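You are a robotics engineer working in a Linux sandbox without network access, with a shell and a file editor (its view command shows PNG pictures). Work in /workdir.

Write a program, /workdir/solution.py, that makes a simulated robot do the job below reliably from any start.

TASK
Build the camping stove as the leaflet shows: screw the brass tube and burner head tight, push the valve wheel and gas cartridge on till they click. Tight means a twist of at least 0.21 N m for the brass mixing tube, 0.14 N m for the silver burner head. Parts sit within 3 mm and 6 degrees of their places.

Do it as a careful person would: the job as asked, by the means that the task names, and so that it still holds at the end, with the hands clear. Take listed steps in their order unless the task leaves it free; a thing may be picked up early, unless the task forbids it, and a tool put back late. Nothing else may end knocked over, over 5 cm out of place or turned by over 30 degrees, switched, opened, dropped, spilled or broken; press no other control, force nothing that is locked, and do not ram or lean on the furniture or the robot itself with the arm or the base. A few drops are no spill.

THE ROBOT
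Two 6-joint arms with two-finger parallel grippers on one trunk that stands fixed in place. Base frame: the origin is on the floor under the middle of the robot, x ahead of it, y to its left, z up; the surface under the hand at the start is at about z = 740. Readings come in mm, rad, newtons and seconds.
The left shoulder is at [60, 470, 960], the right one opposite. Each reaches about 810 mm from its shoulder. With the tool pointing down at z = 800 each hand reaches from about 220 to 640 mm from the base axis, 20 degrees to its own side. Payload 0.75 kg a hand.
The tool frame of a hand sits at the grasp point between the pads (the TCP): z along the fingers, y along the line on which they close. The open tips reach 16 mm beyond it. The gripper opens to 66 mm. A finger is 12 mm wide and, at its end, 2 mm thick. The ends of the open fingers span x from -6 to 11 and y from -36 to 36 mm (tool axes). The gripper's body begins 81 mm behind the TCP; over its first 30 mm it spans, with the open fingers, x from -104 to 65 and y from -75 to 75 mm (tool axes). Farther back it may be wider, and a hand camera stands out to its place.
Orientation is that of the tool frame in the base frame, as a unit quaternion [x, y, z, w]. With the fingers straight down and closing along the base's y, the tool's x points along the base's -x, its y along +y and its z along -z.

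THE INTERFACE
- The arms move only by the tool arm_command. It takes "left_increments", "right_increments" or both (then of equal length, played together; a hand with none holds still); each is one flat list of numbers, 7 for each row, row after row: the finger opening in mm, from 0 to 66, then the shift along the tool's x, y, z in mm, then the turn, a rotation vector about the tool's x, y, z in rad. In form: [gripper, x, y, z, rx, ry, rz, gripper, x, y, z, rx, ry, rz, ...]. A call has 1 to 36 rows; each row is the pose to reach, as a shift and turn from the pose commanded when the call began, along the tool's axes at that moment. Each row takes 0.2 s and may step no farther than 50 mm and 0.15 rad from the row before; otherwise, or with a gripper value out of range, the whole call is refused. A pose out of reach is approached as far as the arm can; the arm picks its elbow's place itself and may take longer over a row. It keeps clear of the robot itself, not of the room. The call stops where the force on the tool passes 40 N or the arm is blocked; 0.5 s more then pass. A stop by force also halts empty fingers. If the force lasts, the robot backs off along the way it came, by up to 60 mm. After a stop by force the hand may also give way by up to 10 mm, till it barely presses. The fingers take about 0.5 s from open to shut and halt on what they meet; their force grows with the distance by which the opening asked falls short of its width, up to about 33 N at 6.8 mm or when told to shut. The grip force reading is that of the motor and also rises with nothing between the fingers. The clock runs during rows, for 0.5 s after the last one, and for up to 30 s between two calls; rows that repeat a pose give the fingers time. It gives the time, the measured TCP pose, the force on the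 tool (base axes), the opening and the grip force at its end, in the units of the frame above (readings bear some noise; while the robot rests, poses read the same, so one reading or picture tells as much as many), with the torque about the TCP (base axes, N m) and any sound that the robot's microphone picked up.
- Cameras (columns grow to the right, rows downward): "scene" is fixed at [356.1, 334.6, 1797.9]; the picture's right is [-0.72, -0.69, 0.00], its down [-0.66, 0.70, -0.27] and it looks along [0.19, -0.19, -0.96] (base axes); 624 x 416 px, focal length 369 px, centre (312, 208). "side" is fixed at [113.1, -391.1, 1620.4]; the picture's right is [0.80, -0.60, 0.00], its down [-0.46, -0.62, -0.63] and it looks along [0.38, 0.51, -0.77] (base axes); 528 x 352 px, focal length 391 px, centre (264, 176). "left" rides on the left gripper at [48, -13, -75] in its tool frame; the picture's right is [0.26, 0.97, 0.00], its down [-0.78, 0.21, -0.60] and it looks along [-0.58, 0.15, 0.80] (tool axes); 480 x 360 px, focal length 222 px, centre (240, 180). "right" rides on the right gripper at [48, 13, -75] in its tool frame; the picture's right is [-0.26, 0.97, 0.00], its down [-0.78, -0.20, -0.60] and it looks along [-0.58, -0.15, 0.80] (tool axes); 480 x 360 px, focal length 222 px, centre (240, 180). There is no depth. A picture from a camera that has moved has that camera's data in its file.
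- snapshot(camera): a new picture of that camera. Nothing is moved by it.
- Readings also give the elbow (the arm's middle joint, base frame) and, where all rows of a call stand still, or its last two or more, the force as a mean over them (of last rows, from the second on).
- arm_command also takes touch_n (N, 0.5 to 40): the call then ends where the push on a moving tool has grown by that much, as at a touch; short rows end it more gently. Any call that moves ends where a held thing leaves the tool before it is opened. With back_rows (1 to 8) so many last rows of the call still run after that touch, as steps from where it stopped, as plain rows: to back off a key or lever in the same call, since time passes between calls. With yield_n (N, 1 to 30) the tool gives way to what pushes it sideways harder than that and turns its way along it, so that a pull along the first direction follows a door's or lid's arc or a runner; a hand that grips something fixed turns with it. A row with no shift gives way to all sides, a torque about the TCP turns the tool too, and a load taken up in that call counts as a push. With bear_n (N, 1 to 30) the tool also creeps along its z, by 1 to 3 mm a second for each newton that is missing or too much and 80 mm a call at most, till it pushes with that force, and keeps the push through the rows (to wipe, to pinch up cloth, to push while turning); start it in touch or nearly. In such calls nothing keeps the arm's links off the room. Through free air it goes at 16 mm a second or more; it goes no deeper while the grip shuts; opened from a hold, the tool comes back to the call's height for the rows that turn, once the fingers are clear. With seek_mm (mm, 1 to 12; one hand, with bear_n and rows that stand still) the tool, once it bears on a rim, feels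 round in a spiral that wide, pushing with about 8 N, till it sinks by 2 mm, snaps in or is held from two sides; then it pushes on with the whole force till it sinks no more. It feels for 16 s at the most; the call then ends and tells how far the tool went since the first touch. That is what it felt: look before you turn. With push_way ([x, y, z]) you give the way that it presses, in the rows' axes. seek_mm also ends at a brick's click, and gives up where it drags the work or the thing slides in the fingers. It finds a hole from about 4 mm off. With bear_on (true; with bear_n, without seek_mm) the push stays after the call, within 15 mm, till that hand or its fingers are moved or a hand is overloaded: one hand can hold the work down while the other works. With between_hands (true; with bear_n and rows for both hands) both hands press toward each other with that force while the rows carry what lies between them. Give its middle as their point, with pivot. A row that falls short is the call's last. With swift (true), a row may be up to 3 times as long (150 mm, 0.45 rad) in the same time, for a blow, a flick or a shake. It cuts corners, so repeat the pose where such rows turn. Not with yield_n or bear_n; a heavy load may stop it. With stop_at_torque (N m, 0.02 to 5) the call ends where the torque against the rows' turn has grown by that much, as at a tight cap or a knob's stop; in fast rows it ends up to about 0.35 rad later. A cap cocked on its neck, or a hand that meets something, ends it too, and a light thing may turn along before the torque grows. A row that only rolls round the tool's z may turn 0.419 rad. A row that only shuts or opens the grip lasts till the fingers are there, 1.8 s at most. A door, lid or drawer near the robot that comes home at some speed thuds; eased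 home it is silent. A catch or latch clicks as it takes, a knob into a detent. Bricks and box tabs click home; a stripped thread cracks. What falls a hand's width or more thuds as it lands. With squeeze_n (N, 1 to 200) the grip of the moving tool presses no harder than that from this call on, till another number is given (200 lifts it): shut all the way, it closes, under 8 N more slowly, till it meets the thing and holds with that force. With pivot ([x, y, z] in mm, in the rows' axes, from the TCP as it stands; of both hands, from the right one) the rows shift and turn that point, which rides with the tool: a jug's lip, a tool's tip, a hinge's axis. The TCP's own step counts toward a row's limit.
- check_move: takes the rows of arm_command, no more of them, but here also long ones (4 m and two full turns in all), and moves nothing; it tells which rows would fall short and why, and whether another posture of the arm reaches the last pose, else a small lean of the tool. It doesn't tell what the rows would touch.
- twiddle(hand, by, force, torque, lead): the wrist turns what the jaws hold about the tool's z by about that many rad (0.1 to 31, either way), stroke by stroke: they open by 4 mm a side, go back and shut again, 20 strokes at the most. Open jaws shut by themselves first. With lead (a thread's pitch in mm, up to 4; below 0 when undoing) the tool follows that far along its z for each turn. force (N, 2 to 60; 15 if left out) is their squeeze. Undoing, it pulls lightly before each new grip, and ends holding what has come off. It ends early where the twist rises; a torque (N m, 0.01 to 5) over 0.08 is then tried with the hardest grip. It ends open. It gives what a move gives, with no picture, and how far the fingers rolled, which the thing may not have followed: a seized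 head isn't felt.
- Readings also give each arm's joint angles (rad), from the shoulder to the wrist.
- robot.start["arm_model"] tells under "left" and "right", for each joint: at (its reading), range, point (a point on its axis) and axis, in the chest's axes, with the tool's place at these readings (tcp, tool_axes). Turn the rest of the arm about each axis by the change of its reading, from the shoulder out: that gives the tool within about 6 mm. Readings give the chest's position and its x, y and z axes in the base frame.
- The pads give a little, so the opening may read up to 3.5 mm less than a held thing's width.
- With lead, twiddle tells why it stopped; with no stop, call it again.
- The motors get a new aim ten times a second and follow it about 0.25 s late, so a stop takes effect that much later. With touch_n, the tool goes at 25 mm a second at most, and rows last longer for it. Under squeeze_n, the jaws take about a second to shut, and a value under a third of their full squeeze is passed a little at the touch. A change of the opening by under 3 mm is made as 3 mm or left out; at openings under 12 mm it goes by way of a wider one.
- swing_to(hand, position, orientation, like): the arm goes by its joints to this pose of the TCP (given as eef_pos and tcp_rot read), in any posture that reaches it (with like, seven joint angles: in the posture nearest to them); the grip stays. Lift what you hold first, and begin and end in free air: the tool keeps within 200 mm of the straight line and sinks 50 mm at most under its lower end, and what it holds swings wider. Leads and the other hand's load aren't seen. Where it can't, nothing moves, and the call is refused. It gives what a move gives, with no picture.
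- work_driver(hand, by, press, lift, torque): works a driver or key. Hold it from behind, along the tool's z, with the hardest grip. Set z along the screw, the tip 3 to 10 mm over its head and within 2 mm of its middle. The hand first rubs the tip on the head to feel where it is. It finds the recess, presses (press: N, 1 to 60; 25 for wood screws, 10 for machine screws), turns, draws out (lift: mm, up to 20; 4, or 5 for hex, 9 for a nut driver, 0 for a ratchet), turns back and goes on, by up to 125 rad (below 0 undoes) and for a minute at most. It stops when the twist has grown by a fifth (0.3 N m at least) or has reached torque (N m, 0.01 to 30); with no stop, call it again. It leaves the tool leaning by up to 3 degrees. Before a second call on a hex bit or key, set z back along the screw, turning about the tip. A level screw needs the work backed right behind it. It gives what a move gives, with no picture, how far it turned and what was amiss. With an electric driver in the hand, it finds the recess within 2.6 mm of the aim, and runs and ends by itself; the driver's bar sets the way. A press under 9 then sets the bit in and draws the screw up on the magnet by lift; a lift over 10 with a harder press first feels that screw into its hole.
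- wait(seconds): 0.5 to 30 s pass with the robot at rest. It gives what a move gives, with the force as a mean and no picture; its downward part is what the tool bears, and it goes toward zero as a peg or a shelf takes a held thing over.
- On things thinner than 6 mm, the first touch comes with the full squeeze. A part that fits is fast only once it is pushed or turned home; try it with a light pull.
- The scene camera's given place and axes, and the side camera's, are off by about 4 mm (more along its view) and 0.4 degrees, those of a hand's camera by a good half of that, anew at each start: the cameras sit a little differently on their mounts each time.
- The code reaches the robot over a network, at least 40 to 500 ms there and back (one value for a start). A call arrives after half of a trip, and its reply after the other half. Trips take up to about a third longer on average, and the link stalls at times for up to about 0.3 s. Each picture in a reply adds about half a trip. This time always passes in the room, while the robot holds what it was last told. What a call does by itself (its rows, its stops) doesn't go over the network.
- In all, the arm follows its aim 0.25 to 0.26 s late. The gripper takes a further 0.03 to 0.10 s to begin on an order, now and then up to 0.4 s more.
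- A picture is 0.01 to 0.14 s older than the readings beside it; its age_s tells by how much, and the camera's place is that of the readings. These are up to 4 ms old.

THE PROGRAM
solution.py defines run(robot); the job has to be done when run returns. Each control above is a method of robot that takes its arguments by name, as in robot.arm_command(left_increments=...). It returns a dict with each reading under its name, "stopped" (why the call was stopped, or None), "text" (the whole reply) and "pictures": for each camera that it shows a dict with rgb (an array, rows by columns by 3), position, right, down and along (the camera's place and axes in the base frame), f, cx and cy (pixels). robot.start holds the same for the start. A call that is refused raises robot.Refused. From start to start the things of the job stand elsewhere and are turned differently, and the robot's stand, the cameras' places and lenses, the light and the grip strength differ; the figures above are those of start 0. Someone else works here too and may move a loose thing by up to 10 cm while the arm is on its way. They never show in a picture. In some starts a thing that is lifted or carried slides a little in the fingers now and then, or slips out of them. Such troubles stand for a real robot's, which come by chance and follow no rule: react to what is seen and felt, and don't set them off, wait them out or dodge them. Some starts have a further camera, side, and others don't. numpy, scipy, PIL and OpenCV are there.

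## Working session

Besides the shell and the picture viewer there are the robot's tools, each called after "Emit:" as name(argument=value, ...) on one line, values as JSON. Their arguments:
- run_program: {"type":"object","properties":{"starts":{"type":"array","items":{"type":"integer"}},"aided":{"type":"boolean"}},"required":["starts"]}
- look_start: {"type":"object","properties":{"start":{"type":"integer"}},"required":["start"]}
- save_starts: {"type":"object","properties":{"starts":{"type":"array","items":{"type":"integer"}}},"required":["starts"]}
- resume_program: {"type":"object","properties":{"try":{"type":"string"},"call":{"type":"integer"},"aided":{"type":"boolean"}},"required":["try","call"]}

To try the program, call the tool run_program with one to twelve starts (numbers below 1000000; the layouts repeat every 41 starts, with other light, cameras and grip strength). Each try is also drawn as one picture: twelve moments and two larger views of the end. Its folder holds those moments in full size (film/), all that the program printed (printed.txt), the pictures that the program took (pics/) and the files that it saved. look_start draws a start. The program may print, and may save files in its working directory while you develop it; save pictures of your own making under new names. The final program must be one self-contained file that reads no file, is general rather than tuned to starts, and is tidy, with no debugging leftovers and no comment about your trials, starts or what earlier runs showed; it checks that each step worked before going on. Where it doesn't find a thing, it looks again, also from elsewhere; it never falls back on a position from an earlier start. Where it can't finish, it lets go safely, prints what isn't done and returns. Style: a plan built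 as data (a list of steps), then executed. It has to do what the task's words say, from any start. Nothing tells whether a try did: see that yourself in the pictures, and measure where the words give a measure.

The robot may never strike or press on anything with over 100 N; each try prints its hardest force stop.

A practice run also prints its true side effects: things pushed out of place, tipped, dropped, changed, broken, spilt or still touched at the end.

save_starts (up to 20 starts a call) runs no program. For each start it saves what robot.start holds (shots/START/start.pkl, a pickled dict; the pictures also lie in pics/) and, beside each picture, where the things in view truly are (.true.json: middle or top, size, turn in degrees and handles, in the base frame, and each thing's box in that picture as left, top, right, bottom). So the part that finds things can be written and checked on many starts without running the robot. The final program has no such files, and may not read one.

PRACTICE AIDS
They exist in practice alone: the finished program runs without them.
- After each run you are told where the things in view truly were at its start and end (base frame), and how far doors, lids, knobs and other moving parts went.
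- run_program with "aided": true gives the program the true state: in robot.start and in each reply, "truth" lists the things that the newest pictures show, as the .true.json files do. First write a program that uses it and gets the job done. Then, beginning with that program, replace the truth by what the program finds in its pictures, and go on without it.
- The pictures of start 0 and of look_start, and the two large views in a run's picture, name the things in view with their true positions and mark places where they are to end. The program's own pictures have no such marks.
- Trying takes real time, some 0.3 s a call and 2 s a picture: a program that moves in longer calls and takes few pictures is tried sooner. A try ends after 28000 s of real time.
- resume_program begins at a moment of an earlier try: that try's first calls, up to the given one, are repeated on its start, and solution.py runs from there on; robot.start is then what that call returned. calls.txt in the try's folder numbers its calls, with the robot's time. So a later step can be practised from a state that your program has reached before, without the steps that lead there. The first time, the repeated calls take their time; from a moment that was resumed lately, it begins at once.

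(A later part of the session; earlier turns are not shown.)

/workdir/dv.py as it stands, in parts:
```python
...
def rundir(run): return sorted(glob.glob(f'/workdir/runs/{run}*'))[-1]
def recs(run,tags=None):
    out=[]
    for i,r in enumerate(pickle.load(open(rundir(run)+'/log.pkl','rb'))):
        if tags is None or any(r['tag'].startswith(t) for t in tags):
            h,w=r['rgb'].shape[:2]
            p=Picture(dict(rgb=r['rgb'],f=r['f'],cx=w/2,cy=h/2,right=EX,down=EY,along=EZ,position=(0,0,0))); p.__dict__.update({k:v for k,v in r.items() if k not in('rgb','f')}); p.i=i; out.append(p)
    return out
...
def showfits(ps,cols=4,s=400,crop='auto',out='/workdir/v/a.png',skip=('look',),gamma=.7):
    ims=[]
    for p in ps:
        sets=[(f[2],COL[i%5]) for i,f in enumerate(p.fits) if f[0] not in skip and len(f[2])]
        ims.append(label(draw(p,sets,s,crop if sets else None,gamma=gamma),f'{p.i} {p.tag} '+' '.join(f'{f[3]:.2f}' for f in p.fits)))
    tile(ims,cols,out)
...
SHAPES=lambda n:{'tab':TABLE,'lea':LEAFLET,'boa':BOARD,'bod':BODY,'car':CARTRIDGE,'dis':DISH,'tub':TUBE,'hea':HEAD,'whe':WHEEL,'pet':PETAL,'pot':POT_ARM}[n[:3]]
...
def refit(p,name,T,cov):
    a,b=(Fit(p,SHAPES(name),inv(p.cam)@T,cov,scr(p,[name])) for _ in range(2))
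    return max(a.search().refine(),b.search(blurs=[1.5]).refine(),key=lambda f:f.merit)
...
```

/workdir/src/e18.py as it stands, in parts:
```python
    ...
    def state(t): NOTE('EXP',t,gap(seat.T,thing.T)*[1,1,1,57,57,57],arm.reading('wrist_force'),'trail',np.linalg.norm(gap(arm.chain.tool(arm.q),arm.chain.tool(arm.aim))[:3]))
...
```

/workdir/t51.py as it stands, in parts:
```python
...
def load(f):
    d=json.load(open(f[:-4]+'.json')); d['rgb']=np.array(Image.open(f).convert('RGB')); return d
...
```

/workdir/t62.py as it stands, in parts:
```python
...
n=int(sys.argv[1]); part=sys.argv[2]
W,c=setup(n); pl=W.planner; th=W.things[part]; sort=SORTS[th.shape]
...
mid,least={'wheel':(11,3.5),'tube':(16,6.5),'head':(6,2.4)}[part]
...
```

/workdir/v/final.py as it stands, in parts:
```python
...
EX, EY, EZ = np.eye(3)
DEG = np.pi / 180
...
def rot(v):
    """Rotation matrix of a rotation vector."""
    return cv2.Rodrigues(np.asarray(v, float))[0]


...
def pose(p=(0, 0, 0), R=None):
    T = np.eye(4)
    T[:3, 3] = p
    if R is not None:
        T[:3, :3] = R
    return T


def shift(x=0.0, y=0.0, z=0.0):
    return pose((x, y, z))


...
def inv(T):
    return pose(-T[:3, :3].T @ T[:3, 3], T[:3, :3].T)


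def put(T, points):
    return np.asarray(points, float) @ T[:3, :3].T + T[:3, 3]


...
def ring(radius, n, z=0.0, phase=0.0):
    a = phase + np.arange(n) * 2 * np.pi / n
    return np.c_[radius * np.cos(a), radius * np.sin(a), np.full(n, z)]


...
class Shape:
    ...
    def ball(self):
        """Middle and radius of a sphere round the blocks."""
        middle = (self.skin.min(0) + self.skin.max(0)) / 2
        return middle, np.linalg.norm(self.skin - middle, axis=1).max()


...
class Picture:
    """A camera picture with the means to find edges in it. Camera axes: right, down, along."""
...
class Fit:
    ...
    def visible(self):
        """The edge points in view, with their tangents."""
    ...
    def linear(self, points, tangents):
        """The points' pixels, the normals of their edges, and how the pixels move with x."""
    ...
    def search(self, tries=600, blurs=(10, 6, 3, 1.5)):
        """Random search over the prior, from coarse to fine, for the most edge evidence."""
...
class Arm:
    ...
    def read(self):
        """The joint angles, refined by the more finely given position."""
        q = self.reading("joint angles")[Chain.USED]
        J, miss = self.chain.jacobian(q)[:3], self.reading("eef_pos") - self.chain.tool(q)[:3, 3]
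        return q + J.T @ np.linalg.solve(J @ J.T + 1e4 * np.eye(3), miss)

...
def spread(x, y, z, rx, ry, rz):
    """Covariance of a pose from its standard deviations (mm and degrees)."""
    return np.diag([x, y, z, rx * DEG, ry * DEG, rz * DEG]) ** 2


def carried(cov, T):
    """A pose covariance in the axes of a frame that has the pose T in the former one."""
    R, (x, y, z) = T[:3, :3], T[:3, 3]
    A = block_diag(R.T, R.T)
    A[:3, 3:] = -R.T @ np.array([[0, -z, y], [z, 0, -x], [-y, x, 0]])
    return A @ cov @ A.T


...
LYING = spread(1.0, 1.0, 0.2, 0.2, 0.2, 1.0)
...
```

View /workdir/v/a.png

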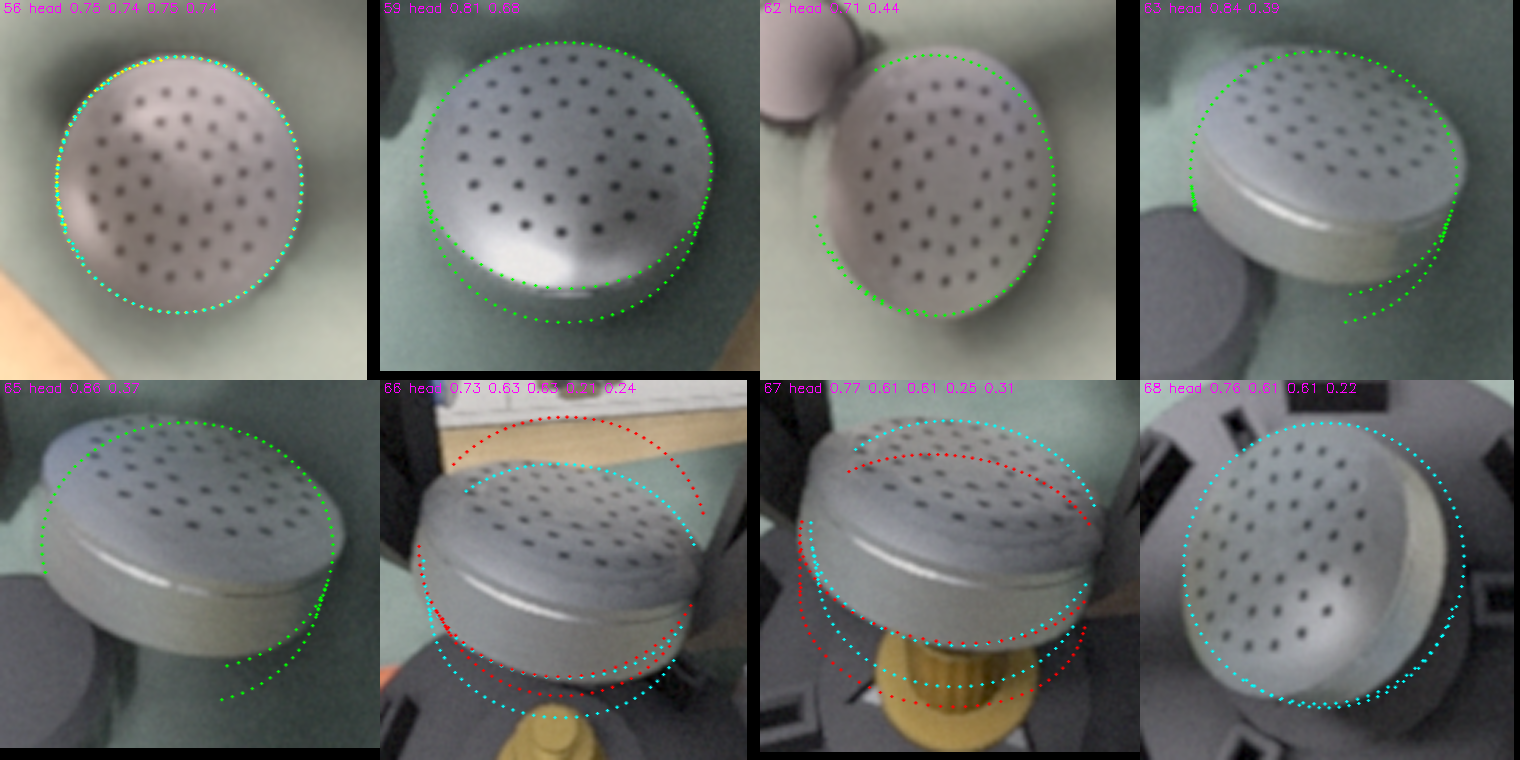

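```bash
cd /workdir && grep -h "TROUBLE" runs/0[45]*/notes.txt | sed 's/^\[[0-9]*\] //; s/[0-9]\+/N/g' | cut -c1-70 | sort | uniq -c | sort -rn | head -40; cat > t70.py <<'E'
import re,glob,numpy as np
from collections import defaultdict
D=defaultdict(dict)
for f in sorted(glob.glob('runs/0[45][0-9]_*/notes.txt')):
    run=f.split('/')[1]
    if run<'046': continue
    L=open(f).read().split('\n'); state={}; 
    for i,l in enumerate(L):
        m=re.match(r'\[\d+\] lifted',l)
        m=re.match(r'\[\d+\] pick (\w+) (\w+)',l)
        if m: state[m[2]]='held'
        if re.search(r'\] (set down|stroke|seated|judged)|slipped|  push 5|thumb',l): state={}
        if re.search(r'\] stroke',l): state={'tube':'thread','head':'thread'}
        if 'STEP' in l and 'thread' in state.values(): state={}
        m=re.match(r'  ([lr]) (dish|tube|head|wheel|cartridge) n(\d+) sup([\d.]+) z([\d.]+) \[(.*)\] #(\d+)',l)
        if m and int(m[3])>=15:
            k=(m[2],state.get(m[2],'free')); kk=(run,int(m[7]))
            D[k][kk]=max(D[k].get(kk,0),float(m[4]))
for k,v in sorted(D.items()):
    s=np.array(list(v.values())); print(k,len(s),np.percentile(s,[1,2,5,10,25,50,90]).round(2))
    if k[0]!='dish' or k[1]=='held': print('   ',[(b,a[0][:3]+a[0][9:],a[1]) for b,a in sorted((b,a) for a,b in v.items())[:9]])
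E
python t70.py; cat src/g_grasp.py
```

```text
     41 TROUBLE the cartridge doesn't click
     35 TROUBLE the petal N doesn't go into its seat
     22 TROUBLE the stove had stuck aslant in its nest
     22 TROUBLE the right hand doesn't get to where it should
     13 TROUBLE the right hand was stopped: stopped in row N (right hand): the
     12 TROUBLE the left hand was stopped: stopped in row N (left hand): the f
      8 TROUBLE the wheel isn't to be found
      7 TROUBLE no hand can bring the wheel to its place
      6 TROUBLE the pot arm N doesn't go into its seat
      5 TROUBLE the head isn't to be found
      4 TROUBLE no hand can bring the pot arm N to its place
      3 TROUBLE the petal N has slid in the fingers
      3 TROUBLE the dish slipped out of the right hand
      3 TROUBLE the dish isn't where it was
      2 TROUBLE the wheel isn't where it was
      2 TROUBLE the tube slipped out of the left hand
      2 TROUBLE the head slipped out of the left hand
      2 TROUBLE the cartridge slipped out of the right hand
      2 TROUBLE the cartridge doesn't sit right
      1 TROUBLE the head isn't where it was
      1 TROUBLE the head isn't on its thread
      1 TROUBLE the fingers shut to N mm on the pot arm N
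      1 TROUBLE the dish slipped out of the left hand
      1 TROUBLE the dish doesn't come down on the board
      1 TROUBLE the cartridge isn't where it was
('cartridge', 'free') 242 [0.67 0.67 0.7  0.73 0.77 0.81 0.86]
    [(0.61, '049651', 1), (0.64, '056855', 162), (0.67, '046650', 156), (0.67, '050698', 180), (0.67, '050706', 194), (0.67, '056855', 161), (0.68, '057869', 196), (0.69, '055752', 172), (0.7, '046649', 163)]
('cartridge', 'held') 170 [0.59 0.6  0.63 0.65 0.7  0.74 0.8 ]
    [(0.57, '056855', 164), (0.58, '057869', 198), (0.59, '057823', 191), (0.6, '046650', 158), (0.61, '056823', 313), (0.61, '056823', 314), (0.62, '050706', 195), (0.63, '046618', 182), (0.63, '046618', 183)]
('dish', 'free') 2360 [0.51 0.53 0.55 0.58 0.62 0.67 0.74]
('dish', 'held') 166 [0.34 0.35 0.56 0.6  0.67 0.71 0.75]
    [(0.33, '056891', 54), (0.33, '056891', 55), (0.34, '056891', 53), (0.35, '056891', 52), (0.35, '056891', 56), (0.37, '056891', 57), (0.45, '056891', 58), (0.54, '057862', 68), (0.56, '056824', 57)]
('head', 'free') 333 [0.41 0.52 0.61 0.65 0.71 0.75 0.86]
    [(0.28, '056824', 80), (0.37, '057899', 65), (0.38, '057899', 64), (0.39, '057899', 63), (0.44, '057899', 62), (0.49, '057869', 90), (0.49, '057869', 91), (0.54, '056824', 84), (0.54, '057869', 54)]
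('head', 'held') 127 [0.35 0.51 0.64 0.67 0.74 0.79 0.85]
    [(0.24, '057899', 66), (0.31, '057899', 67), (0.46, '056841', 78), (0.55, '050699', 78), (0.57, '046636', 83), (0.63, '050707', 64), (0.64, '050709', 61), (0.65, '046650', 63), (0.65, '050706', 87)]
('head', 'thread') 443 [0.65 0.66 0.67 0.68 0.72 0.77 0.82]
    [(0.22, '057899', 68), (0.62, '055771', 80), (0.64, '050706', 93), (0.64, '056850', 66), (0.65, '055771', 76), (0.65, '055771', 77), (0.65, '055771', 78), (0.65, '055771', 79), (0.65, '057869', 100)]
('tube', 'free') 341 [0.5  0.54 0.58 0.62 0.67 0.72 0.78]
    [(0.21, '046651', 79), (0.21, '057880', 19), (0.46, '057899', 43), (0.49, '057899', 42), (0.52, '057899', 44), (0.53, '050698', 60), (0.54, '046643', 44), (0.54, '055797', 39), (0.55, '046643', 43)]
('tube', 'held') 130 [0.52 0.54 0.57 0.58 0.62 0.64 0.7 ]
    [(0.5, '046643', 45), (0.51, '056853', 63), (0.54, '055793', 59), (0.54, '057899', 46), (0.55, '055769', 42), (0.55, '057887', 49), (0.57, '050709', 45), (0.57, '056823', 120), (0.57, '056857', 45)]
('tube', 'thread') 513 [0.57 0.57 0.6  0.61 0.63 0.66 0.72]
    [(0.55, '056824', 71), (0.55, '057824', 86), (0.55, '057899', 48), (0.56, '056824', 72), (0.56, '057899', 47), (0.57, '050709', 53), (0.57, '055767', 56), (0.57, '056824', 74), (0.57, '057824', 79)]
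('wheel', 'free') 344 [0.27 0.29 0.33 0.5  0.59 0.71 0.8 ]
    [(0.08, '057862', 112), (0.14, '055786', 25), (0.14, '057866', 108), (0.27, '056823', 147), (0.27, '056823', 179), (0.28, '056823', 60), (0.28, '056823', 64), (0.29, '057823', 56), (0.3, '056823', 47)]
('wheel', 'held') 176 [0.57 0.58 0.6  0.63 0.68 0.75 0.84]
    [(0.55, '055797', 73), (0.56, '056857', 77), (0.57, '046649', 87), (0.58, '046650', 79), (0.59, '050712', 82), (0.59, '056824', 104), (0.59, '057857', 87), (0.59, '057883', 73), (0.6, '050707', 83)]


# ---------------------------------------------------------------- choosing hands and grasps
LIFT = np.array([0, 0, 22.0])
PADS = np.array([3.0, 0, 13])
LYING = spread(1.0, 1.0, 0.2, 0.2, 0.2, 1.0)
RACKED = carried(spread(0.5, 0.3, 0.2, 4, 0.5, 1.0), shift(z=-4))


def pinch(tip, tilt, heading=0.0):
    """The tool's pose with the middle of the finger ends at tip, leaning about its closing line."""
    return pose(tip) @ turn(EZ, heading) @ turn(EY, tilt) @ DOWN @ shift(-3, 0, -16)


class Sort:
    """A sort of part: its width in the fingers, the opening and the room (mm) to take it with, its grasps as
    (tool pose in the part, cost), how many of its turns look alike, and the poses in which it may lie about.
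    """

    def __init__(self, width, opening, room, grasps, turns, rests=(np.eye(4),), doubt=LYING):
        self.width, self.opening, self.room, self.rests, self.doubt = width, opening, room, rests, doubt
        self.flat = width < 6
        self.least_room = 1 if self.flat else -3  # at a pinch, a finger may brush past something
        self.grasps = sorted(grasps, key=lambda grasp: grasp[1])
        self.turns = [turn(EZ, 2 * np.pi * k / turns) for k in range(turns)]


def swivels(T, angles):
    return [turn(EZ, angle * DEG) @ T for angle in angles]


def round_grasps(middle, least, headings=(0.0,)):
    """Grasps across an upright round part: the pads at height middle, the ends above least."""
    grasps = []
    for tilt in np.arange(-50, 51, 10) * DEG:
        height = max(middle - 8 * np.cos(tilt), least + 6 * abs(np.sin(tilt)))
        for heading in headings:
            tip = rot(EZ * heading) @ [-5 * np.sin(tilt), 0, height]
            grasps.append((pinch(tip, tilt, heading), 6 * tilt ** 2))
    return grasps


def plate_grasps(points, tilts):
    """Grasps of a plate by its faces, with the pads at these (x, z, cost)."""
    return [(pinch((x - 6 * np.sin(tilt), 0, z - 6 * np.cos(tilt)), tilt), cost + 1.5 * tilt ** 2)
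            for x, z, cost in points for tilt in np.array(tilts) * DEG]


def blind(grasp):
    """Whether the fingers hide a plate's foot from the hand's camera in this grasp."""
    foot = put(inv(grasp), [(-8, 0, 0), (8, 0, 0)]) - [48, 0, -75]
    return (np.abs(foot[:, 0] / foot[:, 2] + 0.17) > 0.22).all()


def cartridge_grasps():
    """Grasps across the cartridge; the tool lies at right angles to it or leans along it."""
    return [(shift(z=z) @ turn(EY, np.pi / 2 + tilt) @ shift(z=-beyond) @ pinch((0, 0, 0), 0),
             ((z - 100) / 25) ** 2 + 2 * tilt ** 2 + (14 - beyond) / 4)
            for z in (100, 120, 140) for tilt in np.arange(-45, 46, 15) * DEG for beyond in (14, 9, 5, 3)]


def pot_arm_grasps():
    grasps = plate_grasps([(0, 48, 0), (0, 32, 1), (0, 61, 2)], range(-80, 81, 10))
    return grasps + [(turn(EZ, np.pi) @ G, cost) for G, cost in grasps]


def petal_grasps():
    points = [(0, 38, 0), (0, 48, 1), (15, 41, 2), (-15, 41, 2), (12, 28, 2), (-12, 28, 2)]
    return plate_grasps(points, range(-90, 91, 10))


SORTS = {
    DISH: Sort(54.1, 66, 3, round_grasps(9, 5.6, (0.0, np.pi)), 3, swivels(np.eye(4), range(0, 120, 5))),
    TUBE: Sort(19.6, 40, 4, round_grasps(16, 6.5), 24),
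    HEAD: Sort(42.2, 60, 1.5, round_grasps(6, 2.4, (0.0, 7.5 * DEG)), 24),
    WHEEL: Sort(25, 42, 2.5, round_grasps(11, 3.5), 24),
    POT_ARM: Sort(3, 22, 6, pot_arm_grasps(), 1, doubt=RACKED),
    PETAL: Sort(2, 20, 6, petal_grasps(), 2, doubt=RACKED),
    CARTRIDGE: Sort(65, 66, 4, cartridge_grasps(), 36,
                    swivels(shift(0, 92, 32.5) @ turn(EX, np.pi / 2), range(0, 360, 5)),
                    spread(1, 1, 2, 0.5, 0.5, 0.01)),
}


def way_out(thing):
    """The shift that takes a part clear of what it stands on or in."""
    return LIFT[2] * thing.T[:3, 2] if SORTS[thing.shape].flat and thing.T[2, 2] > 0.8 else LIFT


class Way:
    """How a hand holds a part at some place: which of its like turns, the grasp and the posture."""

    def __init__(self, arm, place, turn, grasp, cost, q):
        self.arm, self.turn, self.grasp, self.cost, self.q = arm, turn, grasp, cost, q
        self.T, self.lean = place @ turn, np.eye(4)


def easiest(ways):
    """The least cost of the ways in a dict."""
    return min((way.cost for way in ways.values()), default=np.inf)


def cheapest(plans):
    """The best of some plans (cost, way, way)."""
    return min(plans, key=lambda plan: plan[0], default=(np.inf, None, None))


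class Planner:
    """Finds the hands, grasps and postures in which a part can be taken, passed on and set down."""

    def __init__(self, bench):
        self.bench = bench
        self.awkward = []  # (arm, posture) that couldn't be got to
        self.blocked = []  # (spot, radius) of the board on which no part is to be stood

    def strain(self, arm, q):
        """The cost of a posture: it grows toward the ends of the arm's reach and of its joints."""
        if q is None:
            return np.inf
        stretch = arm.chain.stretch(arm.chain.tool(q))
        room = np.minimum(q - arm.chain.low, arm.chain.high - q)[[1, 3, 4, 5]].min()
        failures = sum(hand is arm and np.abs(q - bad).max() < 0.3 for hand, bad in self.awkward)
        excesses = [(stretch - 575) / 15, (0.5 - room) / 0.3, (0.5 - abs(q[4])) / 0.3,
                    (90 - arm.chain.elbow_room(q)) / 35]
        return sum(max(0, excess) ** 2 for excess in excesses) + 0.03 * q[5] ** 2 + 0.2 * q[3] ** 2 + 2 * failures

    def way(self, arm, thing, place, turns, grasp, out, back=45):
        """The easiest way to hold a part at a place, in one of these turns, or None.

        out is the shift (board axes) that takes the part clear; the open hand leaves backward.
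        """
        sort, bench = SORTS[thing.shape], self.bench
        ignore = thing, bench.other(arm)
        postures = [(S, arm.solve(place @ S @ grasp)) for S in turns]
        ways = [Way(arm, place, S, grasp, self.strain(arm, q) + 15 * arm.overload(q, thing.shape), q)
                for S, q in postures if q is not None]
        best = None
        for way in sorted(ways, key=lambda way: way.cost):
            if best and way.cost >= best.cost:
                break
            tool = way.T @ grasp
            stops = [(tool @ shift(z=-far), sort.opening) for far in range(0, back + 1, 15)]
            stops += [(pose(out * share) @ tool, sort.width) for share in (1, 0.5) if out.any()]
            room = sort.room
            for T, opening in stops:
                q = arm.solve(T, way.q)
                inside = q is not None and np.abs(q - way.q).max() < 0.7 and arm.chain.elbow_room(q) > 20
                room = bench.clearance(arm, q, opening, ignore=ignore, limit=room) if inside else -np.inf
                if room < sort.least_room:
                    break
            else:
                way.cost += 4 * (1 - max(room, 1) / sort.room) ** 2 + (room < 1) * (25 - 4 * room)
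                best = way if not best or way.cost < best.cost else best
        return best

    def options(self, thing, place, out):
        """The easiest way to hold a part at a place, for each hand and grasp."""
        sort, ways = SORTS[thing.shape], {}
        for arm, (k, (grasp, cost)) in itertools.product(self.bench.arms, enumerate(sort.grasps)):
            way = self.way(arm, thing, place, sort.turns, grasp, out)
            if way:
                way.cost += cost / 2
                ways[arm, k] = way
        return ways

    def carries(self, thing, place, out):
        """The way to bring a held part to a place, if there is one; a plate may come leaning a little."""
        key, ways = (thing.holder, None), []
        for angle in (0, 2.5, -2.5) if SORTS[thing.shape].flat else (0,):
            lean = turn(EY, angle * DEG)
            way = self.way(thing.holder, thing, place @ lean, SORTS[thing.shape].turns, inv(thing.rest), out)
            if way:
                way.cost, way.lean = way.cost + abs(angle) / 3, lean
                ways.append(way)
        return {key: min(ways, key=lambda way: way.cost)} if ways else {}

    def takes(self, thing):
        """The ways to take a part where it is."""
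        if thing.holder:
            return {(thing.holder, None): Way(thing.holder, thing.T, np.eye(4), inv(thing.rest), 0, thing.holder.q)}
        return self.options(thing, thing.T, way_out(thing))

    def direct(self, takes, sets):
        """The best plan to take and set down with the same hand and grasp."""
        return cheapest((takes[key].cost + sets[key].cost, takes[key], sets[key]) for key in takes if key in sets)

    @property
    def spots(self):
        """Spots of the board, those first that are near both shoulders."""
        return sorted((np.array([x, y, 0.0]) for x in range(-135, 136, 10) for y in range(-450, 120, 10)),
                      key=lambda spot: max(arm.distance(spot) for arm in self.bench.arms))

    def free_spots(self, thing):
        """Poses in which a part has room to stand on the board."""
        others = [other for other in self.bench.things.values()
                  if other is not thing and other.shape not in (TABLE, BOARD)]
        given = []
        for spot in self.spots:
            if all(np.linalg.norm(spot - other) > radius for other, radius in given + self.blocked) \
                    and apart(thing.shape, pose(spot + EZ), RACKS, np.eye(4), 10) >= 10 \
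                    and all(apart(thing.shape, pose(spot), other.shape, other.T, 12) >= 12 for other in others):
                given.append((spot, 25))
                yield pose(spot) @ turn(EZ, len(given) * 25 * DEG)

    def halt(self, thing, takes, sets):
        """The best plan to stand a part on the board on its way: (cost, way to take it, way to stand it)."""
        plans = []
        for T in self.free_spots(thing):
            there = self.options(thing, T, LIFT)
            held = self.carries(thing, T, LIFT) if thing.holder else there
            cost, take, set_down = self.direct(takes, held)
            plans.append((cost + self.direct(there, sets)[0], take, set_down))
            if len(plans) >= (5 if cheapest(plans)[0] < 8 else 15):
                break
        return cheapest(plans)

    def meeting(self, thing, takes, sets):
        """The best plan to pass a part on in the air: (cost, way to take it, the two hands' ways there)."""
        sort, plans = SORTS[thing.shape], []
        # If a held part needs a new grasp, the other hand may keep it meanwhile.
        spare = [Way(self.bench.other(thing.holder), thing.T, np.eye(4), grasp, 8 + cost, None)
                 for grasp, cost in sort.grasps if thing.holder]
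        pairs = sorted(((a, b) for a in takes.values() for b in [*sets.values(), *spare] if a.arm is not b.arm),
                       key=lambda pair: pair[0].cost + pair[1].cost)
        # The stages of the exchange: how far back each hand is, and how wide open.
        stages = [(0, 0, sort.width, sort.width)]
        for far in (0, 20):
            stages += [(0, far, sort.width, sort.opening), (far, 0, sort.opening, sort.width)]
        roomy = ((a, b, S) for a, b in pairs for S in sort.turns
                 if np.linalg.norm(put(a.grasp, PADS) - put(S @ b.grasp, PADS)) > 17
                 and all(apart(hand_shape(round(first), 30), a.grasp @ shift(z=-one),
                               hand_shape(round(second)), S @ b.grasp @ shift(z=-two), 6) >= 6
                         for one, two, first, second in stages))
        for a, b, S in itertools.islice(roomy, 10):
            for heading, tilt in itertools.product(range(0, 360, 20), range(-60, 61, 20)):
                T = inv(a.arm.board) @ shift(370, 0, 950) @ turn(EZ, heading * DEG) @ turn(EY, tilt * DEG)
                ways = [Way(way.arm, T, U, way.grasp, 0, way.arm.solve(T @ U @ way.grasp))
                        for way, U in ((a, np.eye(4)), (b, S))]
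                cost = a.cost + b.cost
                for way in ways:
                    along = (way.T @ way.grasp)[:3, 2]
                    cost += self.strain(way.arm, way.q) + 3 * max(0, along[2] + 0.4)
                    cost += 3 * max(0, along[1] * np.sign(way.arm.chain.shoulder[1]) + 0.3)
                plans.append((cost, a, ways))
        return cheapest(plans)

    def stroke(self, thing):
        """The best plan to turn a round part: (cost, way at the start of a stroke, angle of the stroke)."""
        sort, plans = SORTS[thing.shape], []
        place, step = pose(thing.T[:3, 3]), 2 * np.pi / len(sort.turns)
        for arm, (grasp, cost) in itertools.product(self.bench.arms, sort.grasps):
            if cheapest(plans)[0] < cost + 2:
                continue
            ways = [self.way(arm, thing, place, [S], grasp, np.zeros(3), back=15) for S in sort.turns]
            for first, way in enumerate(ways):
                run = [way]
                while way and len(run) < 12:
                    after = ways[first - len(run)]
                    if not after or np.abs(after.q - run[-1].q).max() > 0.6:
                        break
                    run.append(after)
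                    angle = step * (len(run) - 1)
                    plans.append((cost + 6 / angle + max(way.cost for way in run), run[0], angle))
        return cheapest(plans)
```

```bash
cd /workdir && cat > t69.py <<'E'
exec(open('dv.py').read())
out=[]; C={}
for a in sys.argv[1:]:
    r,i=a.split(':'); r=r[:3]+'_start'+r[3:]
    if r not in C: C[r]={p.i:p for p in recs(r)}
    out.append(C[r][int(i)])
showfits(out,cols=4,s=380,skip=('look','body'))
E
OMP_NUM_THREADS=1 python t69.py 056891:52 056891:56 056891:58 056823:60 056823:47 057823:56 057869:90 056841:78 057899:43 057862:112 057866:108 057880:19; grep -n "wheel" runs/056_start823/notes.txt | head -30 | cut -c1-200
```

```text
7:[21] spots wheel [-116.    -96.      1.71] [-116.    -98.      1.69] [  10.   -386.      0.82] [  22.   -386.      0.73]
62:[301] spots wheel [-114.    -96.      1.71] [-114.    -96.      1.61] [ -38.   -420.      0.69] [ -40.   -428.      0.66]
70:[336] spots wheel [-114.    -96.      1.65] [-114.    -94.      1.61] [   8.   -384.      0.86] [  16.   -384.      0.75]
78:[381] spots wheel [-114.    -96.      1.71] [-114.    -96.      1.65] [   6.   -384.      0.63] [  28.   -386.      0.61]
80:  r wheel n116 sup0.36 z2.1 [ 2.7   1.12  0.01 -0.01  0.03  0.  ] #44
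86:[427] spots wheel [-114.   -96.     1.6] [-114.    -96.      1.58] [ -42.   -420.      0.69] [ -40.   -434.      0.67]
87:[427] spots wheel [-114.   -96.     1.6] [-114.    -96.      1.58] [ -42.   -420.      0.69] [ -40.   -434.      0.67]
89:  r wheel n112 sup0.30 z0.3 [0.45 0.07 0.   0.01 0.   0.  ] #47
91:  r wheel n72 sup0.33 z0.3 [ 0.45  0.04 -0.02  0.    0.    0.  ] #48
93:  r wheel n36 sup0.42 z1.3 [ 1.87 -0.    0.   -0.    0.01 -0.  ] #49
95:  r wheel n116 sup0.36 z3.6 [ 5.06 -0.93  0.02  0.01  0.    0.  ] #50
97:[502] spots wheel
99:[507] spots wheel
101:[516] spots wheel
103:[544] spots wheel
105:[550] spots wheel
107:[561] spots wheel
109:[570] spots wheel
110:[570] TROUBLE the wheel isn't to be found
116:[581] spots wheel [-114.    -94.      1.71] [-114.    -96.      1.66] [   0.   -384.      0.62] [  20.   -460.      0.49]
118:  r wheel n109 sup0.28 z0.4 [ 0.52  0.07 -0.01  0.    0.   -0.  ] #60
124:[634] spots wheel [-114.    -96.      1.52] [-114.    -94.      1.52] [   4.   -384.      0.65] [  36.  -390.     0.6]
125:[634] spots wheel [-114.    -96.      1.52] [-114.    -94.      1.52] [   4.   -384.      0.65] [  36.  -390.     0.6]
127:  r wheel n112 sup0.34 z0.6 [ 0.68  0.51  0.01  0.    0.01 -0.  ] #63
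129:  r wheel n80 sup0.28 z1.0 [ 1.33  0.56  0.01 -0.    0.01 -0.  ] #64
131:  r wheel n44 sup0.38 z0.1 [-0.05  0.05  0.   -0.    0.   -0.  ] #65
133:[704] spots wheel
135:[708] spots wheel
137:[717] spots wheel
139:[745] spots wheelbash: 20360 Killed                     OMP_NUM_THREADS=1 python t69.py 056891:52 056891:56 056891:58 056823:60 056823:47 057823:56 057869:90 056841:78 057899:43 057862:112 057866:108 057880:19
```

View /workdir/v/a.png

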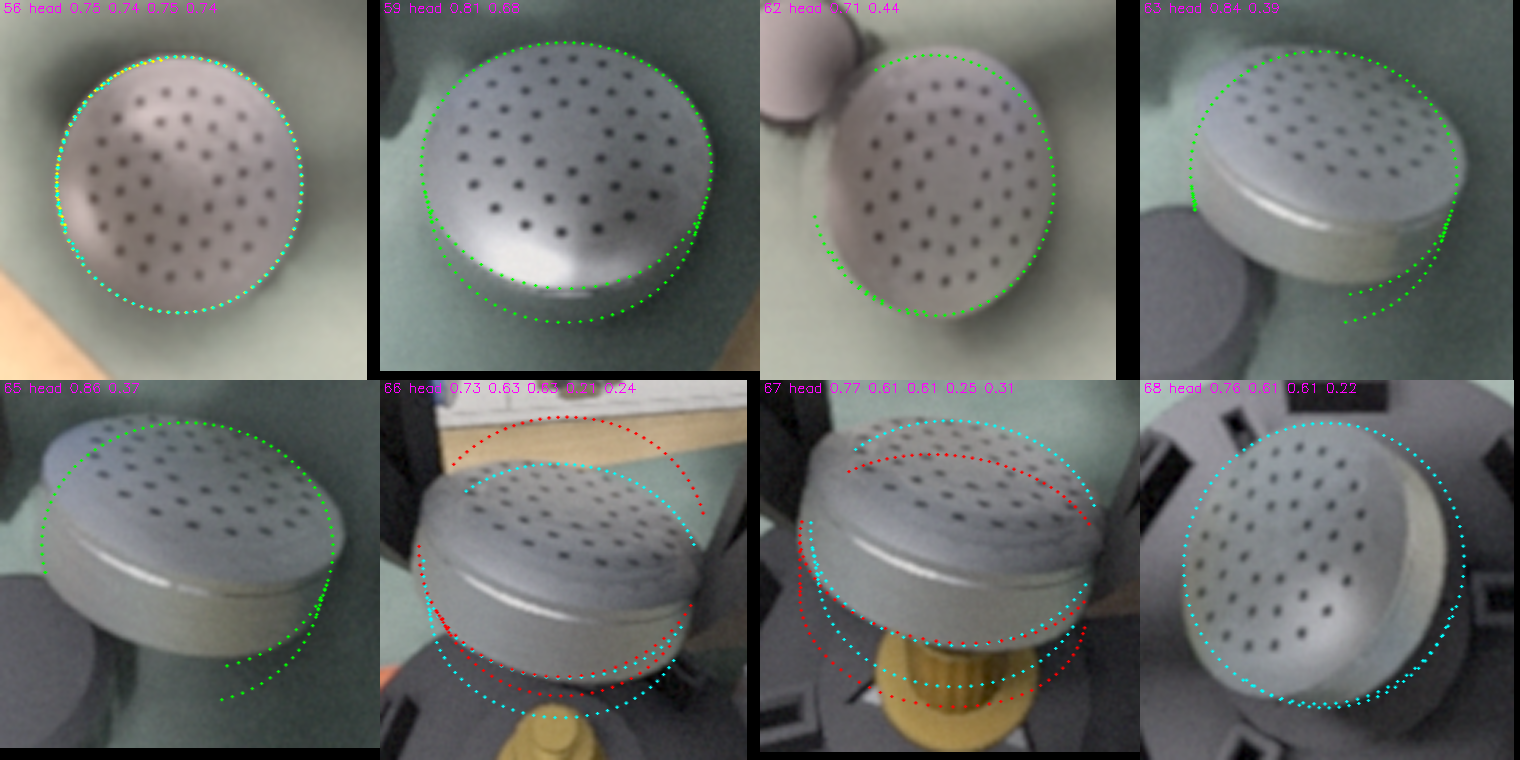

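```bash
cd /workdir && cat >> dv.py <<'E'
def rec(a):
    """'056891:52,56' -> pictures"""
    r,ii=a.split(':'); L=pickle.load(open(rundir(r[:3]+'_start'+r[3:])+'/log.pkl','rb')); out=[]
    for i in map(int,ii.split(',')):
        r=L[i]; h,w=r['rgb'].shape[:2]
        p=Picture(dict(rgb=r['rgb'],f=r['f'],cx=w/2,cy=h/2,right=EX,down=EY,along=EZ,position=(0,0,0))); p.__dict__.update({k:v for k,v in r.items() if k not in('rgb','f')}); p.i=i; out.append(p)
    return out
E
cat > t69.py <<'E'
exec(open('dv.py').read())
showfits([p for a in sys.argv[1:] for p in rec(a)],cols=4,s=380,skip=('look','body'))
E
OMP_NUM_THREADS=1 python t69.py 056891:52,56,58 056823:60,47 057823:56 057869:90 056841:78 057899:43 057862:112 057866:108 057880:19
```

```text
(no output)
```

View /workdir/v/a.png

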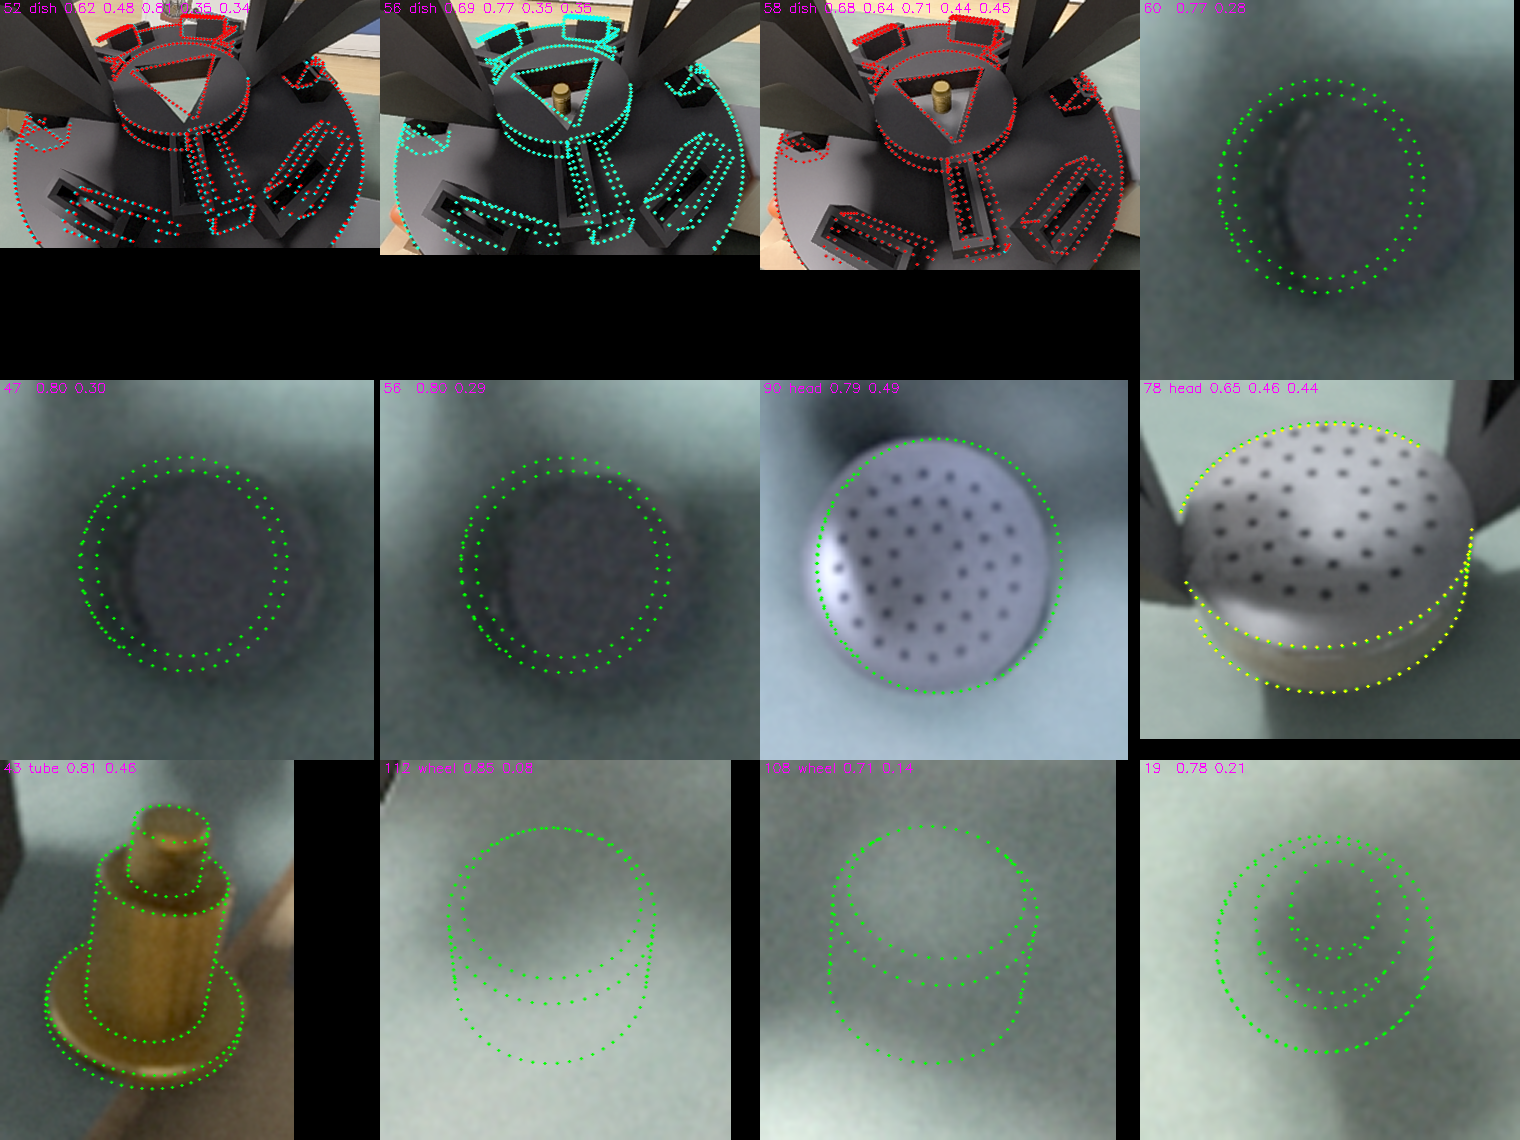

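```bash
cd /workdir && cat > t71.py <<'E'
exec(open('dv.py').read())
out=[]
for a in sys.argv[1:]:
  for p in rec(a):
    name=[f[0] for f in p.fits if f[0] in('head','tube','wheel','dish')][-1]; sh=SHAPES(name)
    f0=[f for f in p.fits if f[0]==name][0]
    T=p.cam@f0[1]; mid=shift(*sh.ball[0]); t0=time.time()
    base=refit(p,name,T,LYING)
    fs=[refit(p,name,T@mid@pose(R=rot(ax*22*DEG))@inv(mid),carried(spread(4,4,4,10,10,.01),inv(mid))) for ax in ring(1,6)]
    f=max(fs,key=lambda f:f.merit); W=p.cam@f.T
    print(a[:6],p.i,name,'base %.2f'%base.support,'askew',np.array([x.support for x in fs]),'n',f.count,'pos',put(W,sh.ball[0]),'axis',W[:3,2],'tilt %.0f'%(np.arccos(W[2,2])/DEG),'low %.1f'%put(W,sh.skin)[:,2].min(),'%.1fs'%(time.time()-t0))
    p.fits=[(name,f.T,f.linear(*f.visible())[0],f.support)]; out.append(p)
showfits(out,cols=4,s=380)
E
OMP_NUM_THREADS=1 python t71.py 057899:62,63,64,65,66,67,68,43 056823:60,47 057869:90 056841:78 057862:112 057866:108 057880:19 057899:42
```

```text
057899 62 head base 0.44 askew [0.74 0.74 0.52 0.63 0.68 0.62] n 126 pos [ -97.26 -179.23   13.84] axis [ 0.12 -0.39  0.91] tilt 24 low -0.7 0.9s
057899 63 head base 0.40 askew [0.55 0.62 0.62 0.   0.   0.45] n 140 pos [ -97.06 -180.32   14.21] axis [ 0.12 -0.39  0.91] tilt 24 low -0.2 0.8s
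057899 64 head base 0.39 askew [0.69 0.69 0.7  0.45 0.47 0.48] n 134 pos [ -97.07 -180.12   14.45] axis [ 0.1  -0.38  0.92] tilt 23 low 0.3 0.9s
057899 65 head base 0.37 askew [0.46 0.71 0.71 0.38 0.4  0.4 ] n 136 pos [ -97.19 -180.13   14.69] axis [ 0.09 -0.38  0.92] tilt 23 low 0.5 0.9s
057899 66 head base 0.21 askew [0.58 0.58 0.44 0.43 0.4  0.35] n 109 pos [ -0.15   0.26 154.63] axis [ 0.26 -0.28  0.92] tilt 23 low 140.6 1.0s
057899 67 head base 0.26 askew [0.59 0.58 0.5  0.43 0.43 0.41] n 113 pos [  0.2    1.44 104.17] axis [ 0.26 -0.28  0.92] tilt 23 low 90.0 1.0s
057899 68 head base 0.47 askew [0.46 0.46 0.51 0.5  0.56 0.57] n 110 pos [-2.86  1.94 89.83] axis [-0.23 -0.17  0.96] tilt 17 low 77.5 1.0s
057899 43 tube base 0.46 askew [0.48 0.48 0.48 0.48 0.48 0.48] n 200 pos [-158.84 -296.07   16.06] axis [-0.01  0.02  1.  ] tilt 1 low -1.8 1.1s
056823 60 wheel base 0.28 askew [0.39 0.35 0.43 0.28 0.37 0.36] n 138 pos [-114.78  -96.55    9.73] axis [0.14 0.17 0.98] tilt 13 low -1.2 1.0s
056823 47 wheel base 0.31 askew [0.35 0.4  0.34 0.36 0.35 0.33] n 140 pos [-116.11  -95.51   11.17] axis [0.27 0.02 0.96] tilt 16 low -0.3 1.0s
057869 90 head base 0.48 askew [0.62 0.57 0.63 0.65 0.71 0.71] n 115 pos [-100.    -82.88    7.31] axis [-0.18  0.17  0.97] tilt 14 low -4.2 0.9s
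056841 78 head base 0.48 askew [0.44 0.42 0.56 0.51 0.54 0.54] n 117 pos [-131.95 -131.33   22.66] axis [0.05 0.07 1.  ] tilt 5 low 14.4 1.0s
057862 112 wheel base 0.11 askew [0.16 0.15 0.16 0.18 0.19 0.16] n 134 pos [-124.76 -137.85    8.86] axis [0.12 0.43 0.9 ] tilt 26 low -4.2 1.0s
057866 108 wheel base 0.14 askew [0.22 0.16 0.15 0.14 0.21 0.14] n 118 pos [-120.87 -129.76    6.73] axis [-0.35  0.06  0.93] tilt 21 low -5.6 0.9s
057880 19 tube base 0.21 askew [0.22 0.23 0.22 0.17 0.17 0.18] n 228 pos [-97.73 -85.37  20.57] axis [0.12 0.07 0.99] tilt 8 low 1.1 1.1s
057899 42 tube base 0.51 askew [0.56 0.57 0.56 0.56 0.56 0.57] n 200 pos [-158.56 -296.76   15.35] axis [ 0.02 -0.01  1.  ] tilt 1 low -2.5 1.1s
```

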